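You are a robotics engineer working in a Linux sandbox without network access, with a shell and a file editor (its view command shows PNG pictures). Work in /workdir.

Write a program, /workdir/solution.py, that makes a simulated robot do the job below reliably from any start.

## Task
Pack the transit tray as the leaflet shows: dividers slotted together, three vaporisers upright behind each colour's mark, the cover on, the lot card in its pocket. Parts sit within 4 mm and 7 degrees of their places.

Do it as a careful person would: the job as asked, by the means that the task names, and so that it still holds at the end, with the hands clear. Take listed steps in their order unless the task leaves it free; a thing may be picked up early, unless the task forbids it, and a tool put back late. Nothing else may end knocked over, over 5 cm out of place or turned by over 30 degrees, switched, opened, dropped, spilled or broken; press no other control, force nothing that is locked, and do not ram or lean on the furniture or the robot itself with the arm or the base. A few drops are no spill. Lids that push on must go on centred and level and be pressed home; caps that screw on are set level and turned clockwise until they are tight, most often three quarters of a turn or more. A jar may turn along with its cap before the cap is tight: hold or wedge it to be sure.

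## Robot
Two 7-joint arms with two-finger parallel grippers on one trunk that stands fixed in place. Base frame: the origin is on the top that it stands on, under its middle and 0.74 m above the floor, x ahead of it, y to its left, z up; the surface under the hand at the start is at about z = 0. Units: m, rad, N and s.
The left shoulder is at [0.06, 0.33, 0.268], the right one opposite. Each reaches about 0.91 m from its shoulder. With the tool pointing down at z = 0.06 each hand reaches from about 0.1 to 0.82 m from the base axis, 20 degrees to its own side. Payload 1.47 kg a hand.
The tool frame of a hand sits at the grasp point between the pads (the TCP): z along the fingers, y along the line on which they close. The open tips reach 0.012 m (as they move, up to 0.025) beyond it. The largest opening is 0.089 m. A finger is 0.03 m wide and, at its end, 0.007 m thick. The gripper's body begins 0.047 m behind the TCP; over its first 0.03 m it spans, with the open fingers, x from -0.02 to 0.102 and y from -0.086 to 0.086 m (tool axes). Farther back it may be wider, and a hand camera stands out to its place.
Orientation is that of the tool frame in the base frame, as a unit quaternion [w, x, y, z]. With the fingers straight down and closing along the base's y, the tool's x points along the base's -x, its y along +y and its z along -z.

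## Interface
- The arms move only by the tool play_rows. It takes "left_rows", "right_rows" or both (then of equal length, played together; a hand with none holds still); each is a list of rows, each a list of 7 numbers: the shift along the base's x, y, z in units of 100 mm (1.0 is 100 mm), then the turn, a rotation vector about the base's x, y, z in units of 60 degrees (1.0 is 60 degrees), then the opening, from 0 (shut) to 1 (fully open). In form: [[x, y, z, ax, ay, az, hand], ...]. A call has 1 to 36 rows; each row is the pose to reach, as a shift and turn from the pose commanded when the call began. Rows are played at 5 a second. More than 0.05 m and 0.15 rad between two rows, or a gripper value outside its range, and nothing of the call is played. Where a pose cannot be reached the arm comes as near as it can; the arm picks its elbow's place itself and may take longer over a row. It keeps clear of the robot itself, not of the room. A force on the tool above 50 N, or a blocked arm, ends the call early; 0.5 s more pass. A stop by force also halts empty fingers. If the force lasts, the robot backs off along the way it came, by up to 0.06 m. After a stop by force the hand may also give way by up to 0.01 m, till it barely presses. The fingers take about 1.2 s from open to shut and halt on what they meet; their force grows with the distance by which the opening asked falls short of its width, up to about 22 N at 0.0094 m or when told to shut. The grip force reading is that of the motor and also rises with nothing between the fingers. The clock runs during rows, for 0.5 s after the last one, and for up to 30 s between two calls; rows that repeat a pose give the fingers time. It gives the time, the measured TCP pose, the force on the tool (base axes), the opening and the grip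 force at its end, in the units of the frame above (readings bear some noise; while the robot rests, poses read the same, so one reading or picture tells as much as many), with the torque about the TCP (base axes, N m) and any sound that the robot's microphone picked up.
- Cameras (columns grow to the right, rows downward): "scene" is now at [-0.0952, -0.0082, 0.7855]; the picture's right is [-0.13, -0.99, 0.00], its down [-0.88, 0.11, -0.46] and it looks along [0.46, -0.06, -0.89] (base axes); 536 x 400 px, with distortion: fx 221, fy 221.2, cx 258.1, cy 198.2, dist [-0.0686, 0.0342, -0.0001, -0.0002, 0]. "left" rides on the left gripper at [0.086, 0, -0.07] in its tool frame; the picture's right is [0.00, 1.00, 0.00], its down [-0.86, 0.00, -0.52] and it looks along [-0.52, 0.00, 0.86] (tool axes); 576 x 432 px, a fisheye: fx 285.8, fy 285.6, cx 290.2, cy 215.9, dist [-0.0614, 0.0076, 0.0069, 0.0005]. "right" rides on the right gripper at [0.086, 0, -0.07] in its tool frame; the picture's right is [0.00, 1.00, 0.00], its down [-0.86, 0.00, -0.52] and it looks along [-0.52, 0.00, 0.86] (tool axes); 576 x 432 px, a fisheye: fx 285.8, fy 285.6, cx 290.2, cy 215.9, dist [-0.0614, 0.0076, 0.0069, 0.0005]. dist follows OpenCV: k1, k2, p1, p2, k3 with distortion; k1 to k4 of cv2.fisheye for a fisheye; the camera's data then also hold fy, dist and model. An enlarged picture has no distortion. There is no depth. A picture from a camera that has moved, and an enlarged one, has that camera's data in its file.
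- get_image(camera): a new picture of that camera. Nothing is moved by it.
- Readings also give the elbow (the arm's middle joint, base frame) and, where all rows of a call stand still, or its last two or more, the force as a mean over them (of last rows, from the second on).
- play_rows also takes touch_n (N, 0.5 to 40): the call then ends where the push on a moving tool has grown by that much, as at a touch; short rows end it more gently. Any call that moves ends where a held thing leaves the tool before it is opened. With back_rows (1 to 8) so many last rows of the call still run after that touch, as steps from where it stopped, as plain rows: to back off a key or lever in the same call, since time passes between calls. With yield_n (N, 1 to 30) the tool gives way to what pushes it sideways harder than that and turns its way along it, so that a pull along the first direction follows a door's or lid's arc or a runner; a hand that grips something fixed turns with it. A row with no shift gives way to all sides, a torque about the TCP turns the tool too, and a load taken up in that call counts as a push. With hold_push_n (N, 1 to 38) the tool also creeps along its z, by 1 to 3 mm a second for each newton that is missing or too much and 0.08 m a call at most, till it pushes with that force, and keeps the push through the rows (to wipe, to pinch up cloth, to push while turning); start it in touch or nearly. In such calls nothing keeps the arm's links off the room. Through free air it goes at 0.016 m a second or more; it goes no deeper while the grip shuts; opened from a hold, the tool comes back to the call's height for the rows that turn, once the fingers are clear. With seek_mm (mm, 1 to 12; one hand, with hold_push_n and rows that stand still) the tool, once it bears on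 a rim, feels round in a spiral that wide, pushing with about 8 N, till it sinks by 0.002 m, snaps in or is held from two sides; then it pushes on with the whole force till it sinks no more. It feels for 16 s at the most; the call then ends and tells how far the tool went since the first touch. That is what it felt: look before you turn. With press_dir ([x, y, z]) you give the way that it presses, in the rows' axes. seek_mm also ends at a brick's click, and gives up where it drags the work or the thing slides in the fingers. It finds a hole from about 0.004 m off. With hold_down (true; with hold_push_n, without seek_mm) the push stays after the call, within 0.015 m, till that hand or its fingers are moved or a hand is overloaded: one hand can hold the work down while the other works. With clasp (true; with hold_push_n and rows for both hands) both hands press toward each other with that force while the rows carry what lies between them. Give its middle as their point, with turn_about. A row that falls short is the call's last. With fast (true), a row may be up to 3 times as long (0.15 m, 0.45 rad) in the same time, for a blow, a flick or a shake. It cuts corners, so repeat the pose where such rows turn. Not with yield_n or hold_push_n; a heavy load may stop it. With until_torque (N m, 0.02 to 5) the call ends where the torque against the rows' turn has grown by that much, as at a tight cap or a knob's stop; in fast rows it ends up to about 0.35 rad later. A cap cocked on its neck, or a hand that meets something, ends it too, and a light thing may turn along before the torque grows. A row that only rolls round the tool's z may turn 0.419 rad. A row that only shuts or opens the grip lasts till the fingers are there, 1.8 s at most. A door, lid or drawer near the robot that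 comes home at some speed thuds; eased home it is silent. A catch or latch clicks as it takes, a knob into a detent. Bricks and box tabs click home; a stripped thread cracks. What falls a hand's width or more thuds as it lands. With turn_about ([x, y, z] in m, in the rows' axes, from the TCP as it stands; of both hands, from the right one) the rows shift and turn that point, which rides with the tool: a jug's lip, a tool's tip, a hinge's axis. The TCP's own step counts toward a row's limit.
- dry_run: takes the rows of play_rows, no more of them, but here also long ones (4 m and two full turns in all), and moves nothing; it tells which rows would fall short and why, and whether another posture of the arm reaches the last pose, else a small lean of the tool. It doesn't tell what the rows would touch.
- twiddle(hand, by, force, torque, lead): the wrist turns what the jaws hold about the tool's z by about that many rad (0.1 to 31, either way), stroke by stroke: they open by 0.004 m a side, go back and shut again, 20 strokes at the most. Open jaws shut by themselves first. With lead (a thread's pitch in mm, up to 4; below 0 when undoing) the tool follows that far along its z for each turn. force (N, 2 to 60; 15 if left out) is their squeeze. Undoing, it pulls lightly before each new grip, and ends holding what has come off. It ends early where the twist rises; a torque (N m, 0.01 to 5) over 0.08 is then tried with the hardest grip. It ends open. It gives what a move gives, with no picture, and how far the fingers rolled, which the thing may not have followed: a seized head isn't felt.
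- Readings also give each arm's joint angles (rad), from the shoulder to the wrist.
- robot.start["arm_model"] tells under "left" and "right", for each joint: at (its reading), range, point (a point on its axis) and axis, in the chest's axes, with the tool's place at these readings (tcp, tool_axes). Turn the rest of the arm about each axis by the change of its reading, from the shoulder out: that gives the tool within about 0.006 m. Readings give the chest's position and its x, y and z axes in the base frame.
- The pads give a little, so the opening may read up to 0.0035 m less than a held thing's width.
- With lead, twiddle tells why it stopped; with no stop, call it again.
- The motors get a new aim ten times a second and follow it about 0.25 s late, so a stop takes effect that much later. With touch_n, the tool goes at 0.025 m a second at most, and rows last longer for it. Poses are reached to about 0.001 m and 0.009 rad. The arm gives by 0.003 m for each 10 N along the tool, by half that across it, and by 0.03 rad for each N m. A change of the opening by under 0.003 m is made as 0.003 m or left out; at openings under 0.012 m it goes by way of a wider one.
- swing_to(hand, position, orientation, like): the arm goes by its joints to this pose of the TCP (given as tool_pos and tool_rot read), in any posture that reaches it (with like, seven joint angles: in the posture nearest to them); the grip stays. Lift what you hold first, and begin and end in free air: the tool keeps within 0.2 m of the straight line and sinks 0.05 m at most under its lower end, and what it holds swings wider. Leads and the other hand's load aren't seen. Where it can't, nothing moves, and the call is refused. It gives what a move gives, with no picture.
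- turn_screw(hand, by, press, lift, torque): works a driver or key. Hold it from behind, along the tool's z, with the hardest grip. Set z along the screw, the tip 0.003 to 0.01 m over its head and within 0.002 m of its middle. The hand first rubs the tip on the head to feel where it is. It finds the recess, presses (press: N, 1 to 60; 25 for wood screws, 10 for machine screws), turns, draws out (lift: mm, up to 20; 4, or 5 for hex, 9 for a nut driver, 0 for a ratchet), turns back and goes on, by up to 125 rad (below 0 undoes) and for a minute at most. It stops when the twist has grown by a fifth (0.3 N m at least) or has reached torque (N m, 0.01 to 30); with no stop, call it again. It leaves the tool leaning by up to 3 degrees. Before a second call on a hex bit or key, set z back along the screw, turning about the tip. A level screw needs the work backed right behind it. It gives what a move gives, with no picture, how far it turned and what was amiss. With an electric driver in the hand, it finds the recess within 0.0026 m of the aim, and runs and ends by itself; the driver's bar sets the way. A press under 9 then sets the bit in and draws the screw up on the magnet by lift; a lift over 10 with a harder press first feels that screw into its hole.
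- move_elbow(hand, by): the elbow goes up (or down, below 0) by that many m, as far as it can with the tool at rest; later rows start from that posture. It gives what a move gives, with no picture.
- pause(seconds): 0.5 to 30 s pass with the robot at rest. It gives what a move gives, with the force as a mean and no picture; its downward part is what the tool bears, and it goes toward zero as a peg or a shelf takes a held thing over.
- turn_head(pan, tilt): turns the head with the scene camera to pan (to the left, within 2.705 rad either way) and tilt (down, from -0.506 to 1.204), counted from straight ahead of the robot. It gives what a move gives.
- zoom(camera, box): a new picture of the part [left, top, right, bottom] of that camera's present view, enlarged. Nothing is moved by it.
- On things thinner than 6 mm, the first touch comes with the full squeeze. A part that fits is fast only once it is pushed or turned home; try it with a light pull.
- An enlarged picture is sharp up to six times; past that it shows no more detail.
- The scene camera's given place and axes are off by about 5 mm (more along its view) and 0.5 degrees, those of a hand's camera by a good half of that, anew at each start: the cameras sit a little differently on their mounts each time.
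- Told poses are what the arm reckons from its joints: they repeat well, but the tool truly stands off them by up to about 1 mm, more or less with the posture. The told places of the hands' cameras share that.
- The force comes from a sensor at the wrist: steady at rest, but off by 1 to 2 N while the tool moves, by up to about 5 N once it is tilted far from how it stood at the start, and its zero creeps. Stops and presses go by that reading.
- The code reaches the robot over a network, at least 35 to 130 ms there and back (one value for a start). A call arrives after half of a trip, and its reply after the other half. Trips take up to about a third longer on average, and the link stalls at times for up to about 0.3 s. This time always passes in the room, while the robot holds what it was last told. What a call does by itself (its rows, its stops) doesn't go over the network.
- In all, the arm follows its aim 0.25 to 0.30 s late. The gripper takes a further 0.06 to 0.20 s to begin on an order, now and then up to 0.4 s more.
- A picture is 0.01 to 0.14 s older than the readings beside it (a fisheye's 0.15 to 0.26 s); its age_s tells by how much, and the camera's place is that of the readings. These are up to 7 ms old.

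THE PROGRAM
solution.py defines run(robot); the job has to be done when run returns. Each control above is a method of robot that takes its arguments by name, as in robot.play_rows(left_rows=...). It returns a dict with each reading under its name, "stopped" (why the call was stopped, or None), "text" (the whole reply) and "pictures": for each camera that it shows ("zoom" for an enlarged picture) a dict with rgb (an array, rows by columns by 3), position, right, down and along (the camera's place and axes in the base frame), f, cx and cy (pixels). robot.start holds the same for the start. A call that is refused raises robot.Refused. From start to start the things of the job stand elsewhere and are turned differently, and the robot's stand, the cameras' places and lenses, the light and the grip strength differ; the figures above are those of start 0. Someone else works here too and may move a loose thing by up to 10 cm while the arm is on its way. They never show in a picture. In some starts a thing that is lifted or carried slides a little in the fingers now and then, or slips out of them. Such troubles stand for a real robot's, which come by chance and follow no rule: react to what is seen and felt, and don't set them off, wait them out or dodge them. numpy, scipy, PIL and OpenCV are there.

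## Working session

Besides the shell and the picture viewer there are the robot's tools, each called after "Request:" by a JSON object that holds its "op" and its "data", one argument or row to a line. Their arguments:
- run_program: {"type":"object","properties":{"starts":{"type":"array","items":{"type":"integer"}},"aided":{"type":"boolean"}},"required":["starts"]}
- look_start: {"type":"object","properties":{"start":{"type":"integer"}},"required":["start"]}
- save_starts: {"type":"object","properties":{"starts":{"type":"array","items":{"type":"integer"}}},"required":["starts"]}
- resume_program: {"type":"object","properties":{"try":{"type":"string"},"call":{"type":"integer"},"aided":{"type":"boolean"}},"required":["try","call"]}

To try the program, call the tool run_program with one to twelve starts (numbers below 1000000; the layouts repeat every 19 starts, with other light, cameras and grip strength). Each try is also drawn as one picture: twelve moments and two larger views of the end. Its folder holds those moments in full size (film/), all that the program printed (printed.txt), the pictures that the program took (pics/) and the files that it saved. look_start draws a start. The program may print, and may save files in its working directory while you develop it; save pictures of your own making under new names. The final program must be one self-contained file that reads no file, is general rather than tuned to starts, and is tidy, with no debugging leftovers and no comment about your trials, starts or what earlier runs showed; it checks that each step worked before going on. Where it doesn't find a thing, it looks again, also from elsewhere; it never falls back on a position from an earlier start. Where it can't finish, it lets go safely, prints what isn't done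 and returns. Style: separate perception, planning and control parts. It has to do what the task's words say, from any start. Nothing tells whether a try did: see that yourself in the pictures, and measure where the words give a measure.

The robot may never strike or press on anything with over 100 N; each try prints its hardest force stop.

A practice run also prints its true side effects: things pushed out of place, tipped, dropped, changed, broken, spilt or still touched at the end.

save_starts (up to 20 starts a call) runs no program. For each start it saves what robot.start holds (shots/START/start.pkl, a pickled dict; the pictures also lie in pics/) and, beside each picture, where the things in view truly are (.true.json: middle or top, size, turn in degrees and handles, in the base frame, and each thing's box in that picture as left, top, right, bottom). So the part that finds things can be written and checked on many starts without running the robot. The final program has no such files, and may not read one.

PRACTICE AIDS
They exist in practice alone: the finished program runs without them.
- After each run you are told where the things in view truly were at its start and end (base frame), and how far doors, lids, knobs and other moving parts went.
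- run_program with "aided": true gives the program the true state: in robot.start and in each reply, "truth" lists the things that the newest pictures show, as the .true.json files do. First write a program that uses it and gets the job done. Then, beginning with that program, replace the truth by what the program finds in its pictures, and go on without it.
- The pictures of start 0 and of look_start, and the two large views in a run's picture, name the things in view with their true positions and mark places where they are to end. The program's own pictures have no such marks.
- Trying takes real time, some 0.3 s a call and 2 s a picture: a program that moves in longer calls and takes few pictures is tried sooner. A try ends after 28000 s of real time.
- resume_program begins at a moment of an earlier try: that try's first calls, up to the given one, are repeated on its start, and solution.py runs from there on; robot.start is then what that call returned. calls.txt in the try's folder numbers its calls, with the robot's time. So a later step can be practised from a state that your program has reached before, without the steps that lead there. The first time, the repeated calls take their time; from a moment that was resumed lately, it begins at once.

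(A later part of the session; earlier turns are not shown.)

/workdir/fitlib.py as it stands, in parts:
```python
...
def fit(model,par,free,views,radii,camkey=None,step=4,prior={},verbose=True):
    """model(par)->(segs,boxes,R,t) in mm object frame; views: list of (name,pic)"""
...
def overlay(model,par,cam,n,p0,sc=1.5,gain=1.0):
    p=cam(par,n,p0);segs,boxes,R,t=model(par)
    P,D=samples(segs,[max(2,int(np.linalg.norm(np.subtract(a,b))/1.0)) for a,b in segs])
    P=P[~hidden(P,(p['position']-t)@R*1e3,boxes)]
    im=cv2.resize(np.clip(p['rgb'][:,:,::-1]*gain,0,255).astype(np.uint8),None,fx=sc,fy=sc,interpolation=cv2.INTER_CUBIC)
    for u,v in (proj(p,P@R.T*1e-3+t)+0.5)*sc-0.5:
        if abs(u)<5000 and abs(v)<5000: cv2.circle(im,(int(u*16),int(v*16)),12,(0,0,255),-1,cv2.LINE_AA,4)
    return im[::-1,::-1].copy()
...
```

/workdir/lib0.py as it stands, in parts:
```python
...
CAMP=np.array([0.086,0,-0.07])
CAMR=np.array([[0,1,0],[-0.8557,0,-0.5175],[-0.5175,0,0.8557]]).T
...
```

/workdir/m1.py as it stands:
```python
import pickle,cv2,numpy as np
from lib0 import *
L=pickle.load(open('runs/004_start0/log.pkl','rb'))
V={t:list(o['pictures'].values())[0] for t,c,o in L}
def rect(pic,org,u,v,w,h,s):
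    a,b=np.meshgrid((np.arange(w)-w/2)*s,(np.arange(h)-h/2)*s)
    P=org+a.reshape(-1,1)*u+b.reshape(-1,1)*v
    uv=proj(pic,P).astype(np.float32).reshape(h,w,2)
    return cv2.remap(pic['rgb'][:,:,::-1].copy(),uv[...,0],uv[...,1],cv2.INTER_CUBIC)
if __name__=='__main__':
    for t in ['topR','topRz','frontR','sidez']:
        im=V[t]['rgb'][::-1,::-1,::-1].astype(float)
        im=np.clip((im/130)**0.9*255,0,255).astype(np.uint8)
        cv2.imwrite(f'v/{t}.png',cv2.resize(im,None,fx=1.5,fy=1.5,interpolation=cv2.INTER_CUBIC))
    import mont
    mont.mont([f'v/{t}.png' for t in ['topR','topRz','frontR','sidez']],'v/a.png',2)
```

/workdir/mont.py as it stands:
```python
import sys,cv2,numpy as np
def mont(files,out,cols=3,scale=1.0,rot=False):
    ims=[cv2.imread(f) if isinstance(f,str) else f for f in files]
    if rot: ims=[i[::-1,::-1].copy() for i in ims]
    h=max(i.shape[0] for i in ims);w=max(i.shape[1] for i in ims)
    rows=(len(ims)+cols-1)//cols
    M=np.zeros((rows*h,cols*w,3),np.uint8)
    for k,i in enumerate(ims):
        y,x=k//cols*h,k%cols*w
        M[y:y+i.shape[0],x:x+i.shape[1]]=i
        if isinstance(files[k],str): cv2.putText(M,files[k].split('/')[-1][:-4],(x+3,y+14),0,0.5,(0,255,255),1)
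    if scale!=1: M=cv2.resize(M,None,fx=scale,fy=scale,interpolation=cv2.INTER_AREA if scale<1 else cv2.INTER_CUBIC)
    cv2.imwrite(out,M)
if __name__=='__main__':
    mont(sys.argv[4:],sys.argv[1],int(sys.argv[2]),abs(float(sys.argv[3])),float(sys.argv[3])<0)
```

Request:
{"op": "run_program", "data": {
  "starts": [0]
}}

```text
start 0: the program ran to its end; ended at 136 s after 100 calls; force stops 0; side effects: none; picture: runs/005_start0/film.png
truly, at the start (base frame, m): transit tray middle [0.286, -0.068, 0.019], turned -86.0 degrees; long divider middle [0.379, -0.056, 0.027], turned -91.0 degrees; long divider middle [0.403, -0.057, 0.027], turned -91.0 degrees; short divider middle [0.427, -0.057, 0.027], turned -91.0 degrees; short divider middle [0.451, -0.057, 0.027], turned -91.0 degrees; short divider middle [0.475, -0.057, 0.027], turned -91.0 degrees; lot card middle [0.499, -0.058, 0.03], turned -91.0 degrees; pink vaporiser middle [0.5, 0.184, 0.055], turned -63.0 degrees; pink vaporiser middle [0.354, 0.175, 0.055], turned -67.0 degrees; pink vaporiser middle [0.12, 0.176, 0.055], turned -114.0 degrees; orange vaporiser middle [0.431, 0.159, 0.055], turned -120.0 degrees; orange vaporiser middle [0.13, 0.044, 0.055], turned -59.0 degrees; orange vaporiser middle [0.127, 0.111, 0.055], turned 14.0 degrees; white vaporiser middle [0.217, 0.146, 0.055], turned -90.0 degrees; white vaporiser middle [0.492, 0.028, 0.055], turned -108.0 degrees; white vaporiser middle [0.473, 0.094, 0.055], turned -88.0 degrees
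truly, at the end (base frame, m): transit tray middle [0.286, -0.068, 0.019], turned -86.0 degrees; long divider middle [0.379, -0.056, 0.027], turned -91.0 degrees; long divider middle [0.403, -0.057, 0.027], turned -91.0 degrees; short divider middle [0.427, -0.057, 0.027], turned -91.0 degrees; short divider middle [0.451, -0.057, 0.027], turned -91.0 degrees; short divider middle [0.475, -0.057, 0.027], turned -91.0 degrees; lot card middle [0.499, -0.058, 0.03], turned -91.0 degrees; pink vaporiser middle [0.5, 0.184, 0.055], turned -63.0 degrees; pink vaporiser middle [0.354, 0.175, 0.055], turned -67.0 degrees; pink vaporiser middle [0.12, 0.176, 0.055], turned -114.0 degrees; orange vaporiser middle [0.431, 0.159, 0.055], turned -120.0 degrees; orange vaporiser middle [0.13, 0.044, 0.055], turned -59.0 degrees; orange vaporiser middle [0.127, 0.111, 0.055], turned 14.0 degrees; white vaporiser middle [0.217, 0.146, 0.055], turned -90.0 degrees; white vaporiser middle [0.492, 0.028, 0.055], turned -108.0 degrees; white vaporiser middle [0.473, 0.094, 0.055], turned -88.0 degrees
  0.202  2.121  0.007  1.066  1.114] F [0.4, -0.6, 0.0] w 0.0888 0.1 None
go left t 82.5 err [-0.1 -0.3  0. ] [ 0. -6. -4.] q [ 0.845 -0.049  0.202  2.119  0.007  1.068  1.11 ] F [0.1, -0.4, -0.1] w 0.0888 0.0 None
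go left t 86.7 err [0.  0.3 0.4] [-4.  1.  8.] q [ 0.784 -0.051  0.258  2.121  0.019  1.068  2.679] F [0.4, -0.1, -0.4] w 0.0888 0.0 None
go left t 87.5 err [-0.1  0.3  0.1] [-4.  1. -6.] q [ 0.785 -0.051  0.258  2.121  0.019  1.068  2.669] F [0.4, -0.2, -0.5] w 0.0888 0.0 None
swing left t 89.9 err [ 0.8  0.4 -0.6] [-3.  3. -3.] q [ 0.754 -0.054  0.239  2.374  0.023  0.819  2.613] F [0.2, -0.2, -0.3] w 0.0888 0.1 None
swing left t 95.3 err [-0.3 -0.3  0.2] [-3.  3.  2.] q [ 1.063  0.159  0.023  2.114  0.     0.867 -0.414] F [0.0, -0.2, -0.3] w 0.0888 0.0 None
swing left t 99.0 err [0.  0.3 0.2] [-2. -2.  4.] q [ 1.108e+00 -2.000e-03  9.000e-03  2.313e+00  0.000e+00  8.270e-01
  1.190e+00] F [0.2, -0.2, -0.5] w 0.0888 0.1 None
swing left t 104.8 err [-0.1  0.1 -0.2] [-2.  2.  0.] q [ 9.490e-01  2.000e-03 -3.000e-03  1.833e+00  2.000e-03  1.307e+00
 -2.126e+00] F [-0.1, -0.2, -0.2] w 0.0888 0.1 None
swing left t 108.8 err [-0.1  0.   0.1] [ 3.  3. -2.] q [ 1.091  0.131  0.112  1.676 -0.014  1.339 -0.298] F [0.1, 0.0, -0.1] w 0.0888 0.0 None
swing left t 112.8 err [-0.3  0.6 -0.4] [-4. -4.  6.] q [-0.105 -0.81   0.009  2.351  0.01   1.599  1.478] F [0.2, -0.6, -0.2] w 0.0888 0.0 None
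swing right t 116.8 err [-0.7  0.2  0.2] [ 1. -1.  6.] q [ 0.691 -0.236  0.054  2.08   0.012  1.293  2.307] F [-0.2, 0.0, 0.1] w 0.0888 0.0 None
[0.36       0.17352834 0.41098039] [[ 0.00000000e+00  1.00000000e+00 -2.00965272e-17]
 [ 5.68309654e-01  6.30950463e-17 -8.22814765e-01]
 [-8.22814765e-01 -2.02373092e-16 -5.68309654e-01]]
swing left t 118.5 err [-0.2 -0.4  0.2] [-0.  0. -3.] q [-0.237 -0.574 -0.01   2.37   0.812  1.604  1.241] F [-0.1, 0.3, 0.7] w 0.0888 0.0 None
grip right t 121.7 err [0. 0. 0.] [0. 0. 0.] q [ 0.689 -0.237  0.054  2.082  0.014  1.293  2.311] F [-0.2, 0.1, -0.1] w 0.0269 0.0 None
grip right t 124.6 err [0. 0. 0.] [0. 0. 0.] q [ 0.689 -0.237  0.054  2.082  0.014  1.293  2.311] F [-0.1, 0.0, -0.2] w 0.0 17.8 None
swing right t 129.6 err [-0.1  0.   0.1] [ 0.  0. -2.] q [ 7.470e-01 -2.320e-01  3.000e-03  2.079e+00  2.000e-03  1.295e+00
  7.500e-01] F [-0.2, 0.3, 0.2] w 0.0 17.3 None
grip right t 134.5 err [0. 0. 0.] [0. 0. 0.] q [ 7.470e-01 -2.320e-01  3.000e-03  2.079e+00  2.000e-03  1.295e+00
  7.520e-01] F [-0.3, 0.1, 0.1] w 0.0883 0.1 None
```

```bash
cd /workdir; cat > showlog.py <<'EOF'
import pickle,cv2,mont,sys
L=pickle.load(open(sys.argv[1]+'/log.pkl','rb'))
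pat=sys.argv[2] if len(sys.argv)>2 else ''
ims=[]
for tag,cam,o in L:
    if not any(x in tag for x in pat.split(',')): continue
    p=list(o['pictures'].values())[0]
    im=p['rgb'][:,:,::-1]
    im=(im[::-1,::-1] if cam!='scene' else im).copy();cv2.putText(im,tag,(3,14),0,0.5,(0,255,255),1);ims.append(im)
mont.mont(ims,'v/a.png',int(sys.argv[3]) if len(sys.argv)>3 else 3,float(sys.argv[4]) if len(sys.argv)>4 else 1)
EOF
python3 showlog.py $(ls -d runs/*|tail -1) cover,grip 4 0.85
```

```text
(no output)
```

View /workdir/v/a.png

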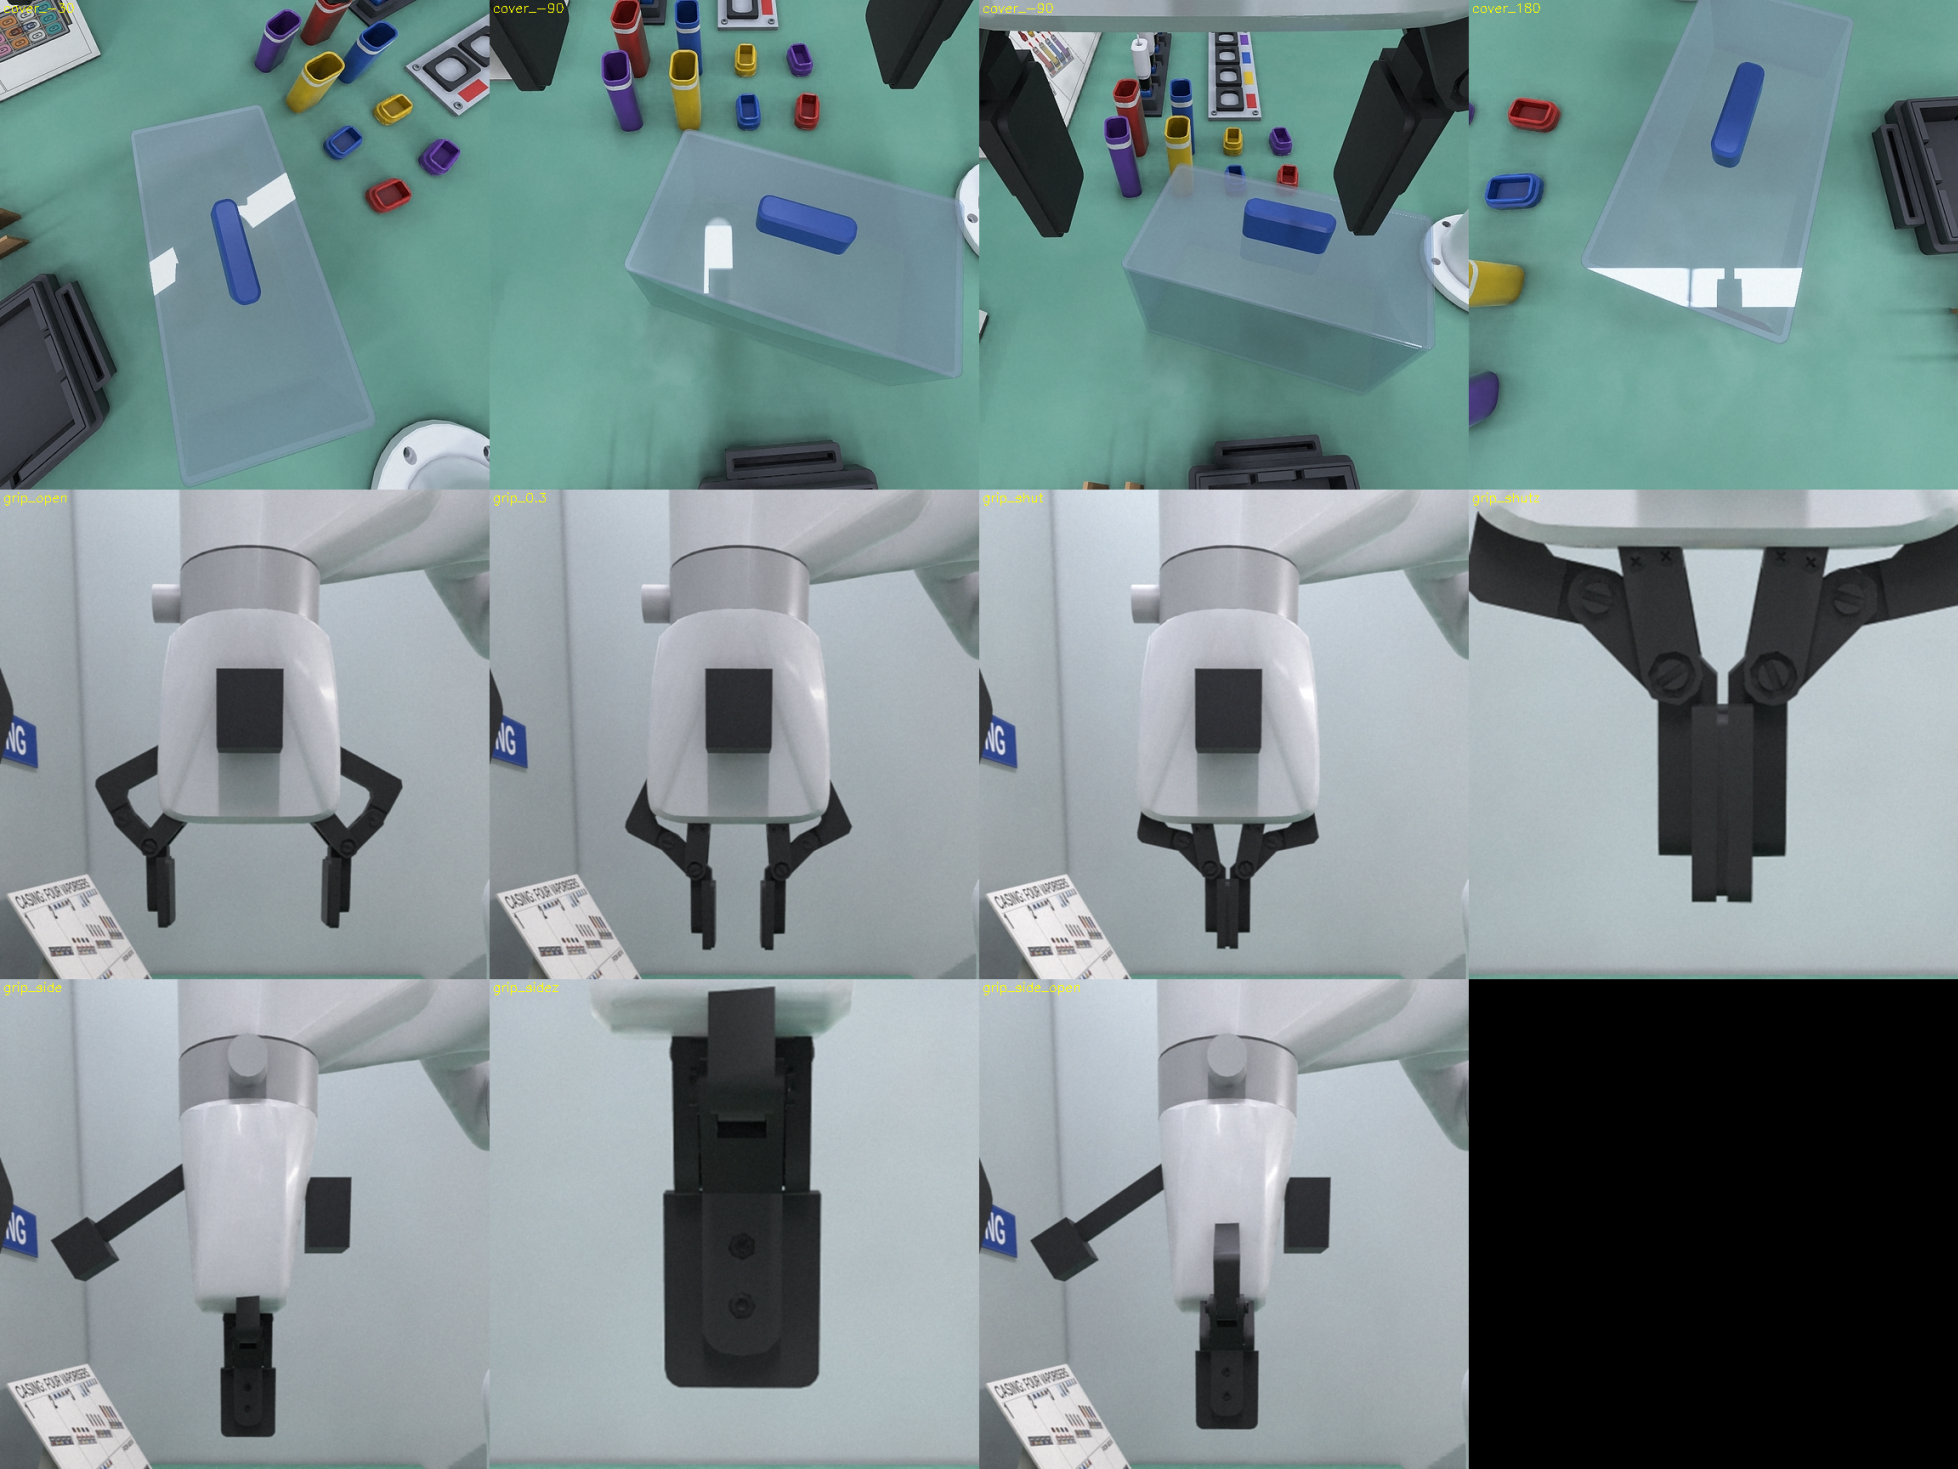

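```bash
cd /workdir; head -40 runs/005_start0/printed.txt | cut -c1-170; ls -la --time-style=full-iso runs/005_start0 runs/005_start0/pics | head -30
```

```text
swing left t 3.1 err [-0.7  0.6  0.4] [-0. -4.  6.] q [-0.443 -0.714 -0.016  2.297 -0.009  1.555 -0.45 ] F [0.3, -0.2, -0.3] w 0.0888 0.0 None
swing right t 4.3 err [-0.3  0.7  0. ] [-4.  2.  2.] q [ 8.710e-01 -3.910e-01  2.000e-03  2.450e+00 -2.000e-03  1.087e+00
 -2.340e+00] F [0.1, 0.1, 0.2] w 0.0888 0.0 None
go right t 5.1 err [ 0.8 -0.9  0. ] [6. 2. 0.] q [ 0.871 -0.4   -0.007  2.457  0.003  1.079 -2.349] F [0.2, 0.1, 0.2] w 0.0888 0.1 None
go right t 6.0 err [-0.3  0.3 -0.2] [-4. -6.  2.] q [ 0.871 -0.396  0.003  2.454 -0.005  1.082 -2.335] F [0.1, 0.1, 0.2] w 0.0888 0.0 None
go right t 10.2 err [-0.2  0.   0.1] [-1. -1. -3.] q [ 0.609 -0.407  0.239  2.452  0.103  1.089 -0.855] F [0.1, -0.1, 0.2] w 0.0888 0.1 None
go right t 11.0 err [-0.2  0.   0. ] [-1. -1. -0.] q [ 0.609 -0.407  0.239  2.452  0.103  1.089 -0.859] F [0.1, 0.0, 0.0] w 0.0888 0.1 None
go right t 15.2 err [ 0.1  0.  -0.1] [ 0. -2. -2.] q [ 0.332 -0.45   0.485  2.449  0.227  1.107  0.604] F [0.2, 0.2, 0.0] w 0.0888 0.0 None
go right t 16.1 err [ 0.  -0.2  0.2] [ 0. -2.  0.] q [ 0.333 -0.452  0.485  2.449  0.227  1.107  0.602] F [0.0, -0.1, 0.1] w 0.0888 0.1 None
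go right t 20.3 err [ 0.4 -0.5  0. ] [ 0.  0. -2.] q [ 0.021 -0.552  0.745  2.435  0.398  1.162  2.025] F [0.2, 0.3, 0.0] w 0.0888 0.1 None
go right t 21.1 err [-0.6  0.6 -0.1] [-1.  1.  2.] q [ 0.024 -0.55   0.747  2.435  0.398  1.162  2.026] F [0.0, 0.1, 0.1] w 0.0888 0.1 None
swing right t 26.2 err [ 0.2 -0.5 -0.6] [-0.  3.  2.] q [ 0.855 -0.159  0.082  2.487  0.021  0.815 -0.721] F [0.2, -0.1, 0.4] w 0.0888 0.0 None
swing right t 31.5 err [ 0.3 -0.2  0. ] [ 3. -3. -2.] q [ 0.747 -0.382  0.049  2.69   0.023  0.829  2.279] F [0.1, 0.3, 0.4] w 0.0888 0.1 None
swing right t 35.0 err [-0.6  0.  -0.6] [-2. -4.  0.] q [ 0.939 -0.349  0.021  2.663  0.005  0.826  0.885] F [0.0, 0.0, 0.2] w 0.0888 0.1 None
swing right t 40.8 err [-0.2 -0.3 -0.6] [ 4.  0. -4.] q [ 7.700e-01 -3.070e-01 -3.000e-03  2.150e+00  2.000e-03  1.299e+00
 -2.442e+00] F [-0.3, 0.1, -0.1] w 0.0888 0.0 None
swing right t 48.0 err [-0.6 -0.1 -0.4] [ 0. -3. -2.] q [ 0.691 -0.766  0.051  2.471  0.033  1.433  2.225] F [0.3, 0.1, 0.2] w 0.0888 0.1 None
swing right t 55.3 err [-0.1  0.4 -0.2] [ 4.  1. -5.] q [ 0.103 -0.611  0.009  2.436  0.009  1.316 -2.506] F [0.1, 0.2, 0.0] w 0.0888 0.1 None
swing right t 58.5 err [-0.4  0.2 -0.4] [-4. -1. -1.] q [ 0.187 -0.716  0.     2.557 -0.003  1.299 -1.382] F [0.2, -0.1, -0.1] w 0.0888 0.0 None
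swing right t 60.8 err [-0.4  0.1  0.2] [-6. -0. -0.] q [ 3.890e-01 -6.040e-01  2.000e-03  2.662e+00 -3.000e-03  1.086e+00
 -1.178e+00] F [-0.3, -0.2, -0.1] w 0.0888 0.0 None
swing right t 64.3 err [ 0.  -0.1  0.4] [4. 2. 2.] q [ 0.171 -0.927  0.003  2.66   0.007  1.41   0.169] F [0.3, 0.2, -0.2] w 0.0888 0.0 None
go right t 66.5 err [-0.1 -0.2 -0.5] [2. 2. 0.] q [ 0.157 -0.819 -0.024  2.412 -0.012  1.55   0.138] F [-0.3, 0.1, -0.2] w 0.0888 0.0 None
swing right t 68.0 err [ 0.2 -0.9  0.3] [ 4. -0.  0.] q [-0.443 -0.707 -0.016  2.293 -0.007  1.557 -0.456] F [0.0, -0.3, 0.0] w 0.0888 0.0 None
swing left t 70.8 err [-0.2 -0.5 -0.2] [ 2. -4. -2.] q [ 0.967 -0.045  0.082  2.117  0.     1.07  -2.025] F [-0.1, -0.2, -0.4] w 0.0888 0.0 None
go left t 71.6 err [ 0.2  0.  -0.1] [ 2. -2.  0.] q [ 9.650e-01 -4.500e-02  8.200e-02  2.117e+00  2.000e-03  1.070e+00
 -2.025e+00] F [-0.1, -0.3, -0.4] w 0.0888 0.0 None
go left t 72.4 err [0.4 1.  0.5] [-6.  8.  0.] q [ 0.963 -0.051  0.077  2.121  0.016  1.07  -2.039] F [-0.1, -0.1, 0.0] w 0.0888 0.0 None
go left t 76.6 err [-0.5 -0.1  0.2] [4. 2. 2.] q [ 0.904 -0.045  0.143  2.114  0.007  1.075 -0.456] F [0.1, -0.1, -0.4] w 0.0888 0.0 None
go left t 77.5 err [ 0.4 -0.2 -0.9] [ 4.  2. -0.] q [ 0.904 -0.042  0.141  2.114  0.007  1.073 -0.459] F [-0.1, 0.1, -0.4] w 0.0888 0.0 None
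go left t 81.7 err [-0.1 -0.1  0. ] [ 0. -6.  0.] q [ 0.845 -0.049  0.202  2.121  0.007  1.066  1.114] F [0.4, -0.6, 0.0] w 0.0888 0.1 None
go left t 82.5 err [-0.1 -0.3  0. ] [ 0. -6. -4.] q [ 0.845 -0.049  0.202  2.119  0.007  1.068  1.11 ] F [0.1, -0.4, -0.1] w 0.0888 0.0 None
go left t 86.7 err [0.  0.3 0.4] [-4.  1.  8.] q [ 0.784 -0.051  0.258  2.121  0.019  1.068  2.679] F [0.4, -0.1, -0.4] w 0.0888 0.0 None
go left t 87.5 err [-0.1  0.3  0.1] [-4.  1. -6.] q [ 0.785 -0.051  0.258  2.121  0.019  1.068  2.669] F [0.4, -0.2, -0.5] w 0.0888 0.0 None
swing left t 89.9 err [ 0.8  0.4 -0.6] [-3.  3. -3.] q [ 0.754 -0.054  0.239  2.374  0.023  0.819  2.613] F [0.2, -0.2, -0.3] w 0.0888 0.1 None
swing left t 95.3 err [-0.3 -0.3  0.2] [-3.  3.  2.] q [ 1.063  0.159  0.023  2.114  0.     0.867 -0.414] F [0.0, -0.2, -0.3] w 0.0888 0.0 None
swing left t 99.0 err [0.  0.3 0.2] [-2. -2.  4.] q [ 1.108e+00 -2.000e-03  9.000e-03  2.313e+00  0.000e+00  8.270e-01
  1.190e+00] F [0.2, -0.2, -0.5] w 0.0888 0.1 None
swing left t 104.8 err [-0.1  0.1 -0.2] [-2.  2.  0.] q [ 9.490e-01  2.000e-03 -3.000e-03  1.833e+00  2.000e-03  1.307e+00
 -2.126e+00] F [-0.1, -0.2, -0.2] w 0.0888 0.1 None
runs/005_start0:
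total 29688
drwxr-xr-x 4 agent agent     4096 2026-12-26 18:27:30.674731728 +0000 .
drwxr-xr-x 6 agent agent     4096 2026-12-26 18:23:34.014720414 +0000 ..
-rw-r--r-- 1 agent agent     1732 1970-01-01 00:00:00.000000000 +0000 calls.txt
drwxr-xr-x 2 agent agent     4096 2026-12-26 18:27:30.662731727 +0000 film
-rw-r--r-- 1 agent agent  1418707 1970-01-01 00:00:00.000000000 +0000 film.png
-rw-r--r-- 1 agent agent 28937208 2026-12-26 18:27:15.230730989 +0000 log.pkl
drwxr-xr-x 2 agent agent     4096 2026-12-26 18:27:15.208707176 +0000 pics
-rw-r--r-- 1 agent agent     6364 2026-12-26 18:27:11.980759886 +0000 printed.txt
-rw-r--r-- 1 agent agent     8819 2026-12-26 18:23:34.020264180 +0000 solution.py

runs/005_start0/pics:
total 13568
drwxr-xr-x 2 agent agent   4096 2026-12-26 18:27:15.208707176 +0000 .
drwxr-xr-x 4 agent agent   4096 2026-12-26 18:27:30.674731728 +0000 ..
-rw-r--r-- 1 agent agent    271 1970-01-01 00:00:00.000000000 +0000 000_left.json
-rw-r--r-- 1 agent agent 382050 1970-01-01 00:00:00.000000000 +0000 000_left.png
-rw-r--r-- 1 agent agent    272 1970-01-01 00:00:00.000000000 +0000 000_right.json
-rw-r--r-- 1 agent agent 362198 1970-01-01 00:00:00.000000000 +0000 000_right.png
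-rw-r--r-- 1 agent agent    281 1970-01-01 00:00:00.000000000 +0000 000_scene.json
-rw-r--r-- 1 agent agent 312964 1970-01-01 00:00:00.000000000 +0000 000_scene.png
-rw-r--r-- 1 agent agent    199 1970-01-01 00:00:00.000000000 +0000 007_zoom.json
-rw-r--r-- 1 agent agent 406948 1970-01-01 00:00:00.000000000 +0000 007_zoom.png
-rw-r--r-- 1 agent agent    198 1970-01-01 00:00:00.000000000 +0000 012_zoom.json
-rw-r--r-- 1 agent agent 415204 1970-01-01 00:00:00.000000000 +0000 012_zoom.png
-rw-r--r-- 1 agent agent    200 1970-01-01 00:00:00.000000000 +0000 017_zoom.json
-rw-r--r-- 1 agent agent 408096 1970-01-01 00:00:00.000000000 +0000 017_zoom.png
-rw-r--r-- 1 agent agent    202 1970-01-01 00:00:00.000000000 +0000 022_zoom.json
-rw-r--r-- 1 agent agent 410023 1970-01-01 00:00:00.000000000 +0000 022_zoom.png
```

```bash
cd /workdir; cat > m4.py <<'EOF'
from m2 import *
np.set_printoptions(precision=2,suppress=True,linewidth=160)
L=pickle.load(open('runs/005_start0/log.pkl','rb'))
for t,c,o in L[:9]: print(t,o['state'][c+'_tool_pos'],o['state'][c+'_tool_rot'],o['state'][c+'_joint angles'])
base=dict(x=286.4,y=-61.5,z=0,yaw=-86.4,ix=83.9,iy=41.6,px=42.6,py=28.6,cw=7,gw=3.4,fz=3.5,bx=96.5,by=54.2,bz=23.4,k0=96.5,k1=110.5,ky=36.1,kz=21.6,sx=103.5,sw=3.5,sy=31,sc=1.5,mw=32.2,m0=5,m1=19)
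cs=['c%d'%i for i in range(6)]
for side in('right','left'):
  for mode in('cam','tool'):
    views=[]
    for k,(t,c,o) in enumerate(L):
        if c!=side or not t.startswith('cal'): continue
        p=dict(o['pictures']['zoom'])
        if mode=='tool':
            Rc=np.c_[p['right'],p['down'],p['along']];p['position']=np.array(o['state'][c+'_tool_pos'])+Rc@CAMR.T@CAMP
        views.append(('v%d'%k,p))
    vs=[g+'_%d'%i for g,_ in views for i in range(3)]
    pr={k:(0,30) for k in cs}
    par,cam=fit(tray,base,['x','y','yaw']+cs,views,[4,3,2,1.5,1],prior=pr,verbose=False)
    print(side,mode,{k:float(round(par[k],2)) for k in ['x','y','yaw']+cs})
    pr.update({k:(0,1.) for k in vs})
    par,cam=fit(tray,par,['x','y','yaw']+cs+vs,views,[1,0.7,0.5],prior=pr)
    print(side,mode,{k:float(round(par[k],2)) for k in ['x','y','yaw']+cs})
    print(np.array([par[k] for k in vs]).reshape(-1,3).T)
    if mode=='cam':
        print('cam-tool',np.array([o['pictures']['zoom']['position']-np.array(o['state'][c+'_tool_pos'])-np.c_[o['pictures']['zoom']['right'],o['pictures']['zoom']['down'],o['pictures']['zoom']['along']]@CAMR.T@CAMP for t,c,o in L if c==side and t.startswith('cal')]).T*1e3)
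        mont.mont([overlay(tray,par,cam,n,p,sc=1,gain=1.4) for n,p in views],f'v/{side}.png',3)
EOF
time python3 m4.py
```

```text
cal_0.22_4 [0.2856, -0.0616, 0.2198] [0.003, -0.036, 0.999, -0.002] [0.871, -0.396, 0.003, 2.454, -0.005, 1.082, -2.335]
cal_0.22_-86 [0.2858, -0.062, 0.22] [0.001, 0.682, 0.731, 0.0] [0.609, -0.407, 0.239, 2.452, 0.103, 1.089, -0.859]
cal_0.22_-176 [0.2861, -0.0622, 0.2202] [0.0, 0.999, 0.035, 0.001] [0.333, -0.452, 0.485, 2.449, 0.227, 1.107, 0.602]
cal_0.22_-266 [0.2855, -0.0615, 0.22] [0.001, 0.732, -0.682, 0.0] [0.024, -0.55, 0.747, 2.435, 0.398, 1.162, 2.026]
cal2_[0.286, -0.02, 0.14]_-86 [0.2862, -0.0204, 0.1397] [-0.002, 0.681, 0.732, -0.001] [0.855, -0.159, 0.082, 2.487, 0.021, 0.815, -0.721]
cal2_[0.286, -0.1, 0.14]_94 [0.2863, -0.1, 0.1401] [-0.002, 0.731, -0.682, 0.0] [0.747, -0.38, 0.049, 2.69, 0.023, 0.829, 2.278]
cal2_[0.25, -0.06, 0.14]_-176 [0.2495, -0.0601, 0.1395] [0.001, 0.999, 0.034, 0.002] [0.939, -0.349, 0.021, 2.663, 0.007, 0.826, 0.887]
cal2_[0.34, -0.06, 0.3]_4 [0.3398, -0.0601, 0.2995] [0.0, -0.033, 0.999, 0.002] [0.77, -0.307, -0.003, 2.149, 0.002, 1.299, -2.442]
cal2_[0.25, -0.15, 0.3]_94 [0.2495, -0.1501, 0.2997] [-0.001, 0.731, -0.682, 0.001] [0.691, -0.766, 0.049, 2.471, 0.033, 1.435, 2.224]
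right cam {'x': 286.25, 'y': -61.65, 'yaw': -86.34, 'c0': -0.98, 'c1': 0.49, 'c2': -1.63, 'c3': 1.9, 'c4': -2.0, 'c5': 3.64}
r 1 n 3896 med 0.065
r 0.7 n 3951 med 0.062
r 0.5 n 3958 med 0.06
right cam {'x': 286.23, 'y': -61.66, 'yaw': -86.33, 'c0': -1.23, 'c1': 0.56, 'c2': -1.72, 'c3': 1.99, 'c4': -1.18, 'c5': 3.57}
[[ 0.06 -0.06  0.06 -0.15  0.09 -0.03 -0.04 -0.04  0.06]
 [-0.01 -0.16  0.09  0.09  0.19 -0.28 -0.03 -0.01 -0.67]
 [-0.01  0.28 -0.03  0.01  0.1  -0.45 -0.03  0.05 -0.18]]
cam-tool [[ 0.86  1.27  1.39  0.99  1.23  0.88  1.33  0.89  0.95]
 [-0.7  -0.22 -0.74 -0.76 -0.51 -0.66 -0.74 -0.8  -0.63]
 [-0.94 -1.06 -0.73 -0.84 -1.13 -0.72 -0.89 -0.8  -0.92]]
right tool {'x': 285.14, 'y': -60.99, 'yaw': -86.25, 'c0': -0.84, 'c1': -0.04, 'c2': -0.98, 'c3': 2.35, 'c4': -1.78, 'c5': 2.0}
r 1 n 3919 med 0.064
r 0.7 n 3953 med 0.062
r 0.5 n 3958 med 0.06
right tool {'x': 285.09, 'y': -60.98, 'yaw': -86.22, 'c0': -1.32, 'c1': -0.11, 'c2': -1.08, 'c3': 2.07, 'c4': -0.23, 'c5': 1.99}
[[ 0.05  0.01  0.03 -0.25  0.05 -0.17 -0.13 -0.01  0.08]
 [-0.07  0.03  0.08  0.29  0.09  0.01 -0.09 -0.08 -0.39]
 [-0.05  0.1   0.13  0.06 -0.12 -0.26 -0.03  0.14 -0.2 ]]
left cam {'x': 286.63, 'y': -60.85, 'yaw': -86.47, 'c0': 0.95, 'c1': -0.29, 'c2': 1.11, 'c3': -1.15, 'c4': 3.92, 'c5': 0.04}
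r 1 n 3871 med 0.108
r 0.7 n 3913 med 0.111
r 0.5 n 3915 med 0.109
left cam {'x': 286.57, 'y': -60.88, 'yaw': -86.31, 'c0': 0.79, 'c1': 0.04, 'c2': 0.92, 'c3': -0.21, 'c4': 4.78, 'c5': -2.87}
[[-0.03 -0.45  0.07  0.2  -0.22  0.05 -0.19  0.14 -0.04]
 [ 0.15  0.07 -0.   -0.07  0.2  -0.18  0.03 -0.09 -0.54]
 [-0.02 -0.01 -0.02 -0.14  0.2  -0.27  0.06  0.02  0.32]]
cam-tool [[ 0.51  1.22  1.12  0.56  0.57  1.    1.34  0.68  0.98]
 [ 0.26 -0.01  0.24  0.7   0.88  0.06  0.49  0.5  -0.23]
 [-0.02 -0.12 -0.03 -0.02 -0.29  0.18 -0.15 -0.03  0.32]]
left tool {'x': 285.8, 'y': -61.2, 'yaw': -86.51, 'c0': 0.7, 'c1': -1.03, 'c2': 0.85, 'c3': -2.87, 'c4': 4.13, 'c5': 0.57}
r 1 n 3896 med 0.11
r 0.7 n 3900 med 0.108
r 0.5 n 3916 med 0.109
left tool {'x': 285.77, 'y': -61.2, 'yaw': -86.43, 'c0': 0.96, 'c1': -0.3, 'c2': 0.81, 'c3': -0.23, 'c4': 3.76, 'c5': -1.04}
[[ 0.02 -0.04  0.04 -0.04 -0.36  0.14  0.    0.36 -0.05]
 [ 0.11  0.08 -0.1  -0.04  0.42 -0.1   0.26 -0.02 -0.66]
 [ 0.02 -0.04  0.02 -0.07 -0.   -0.01 -0.01  0.07  0.72]]
real	0m9.886s
user	0m18.230s
sys	0m0.232s
```

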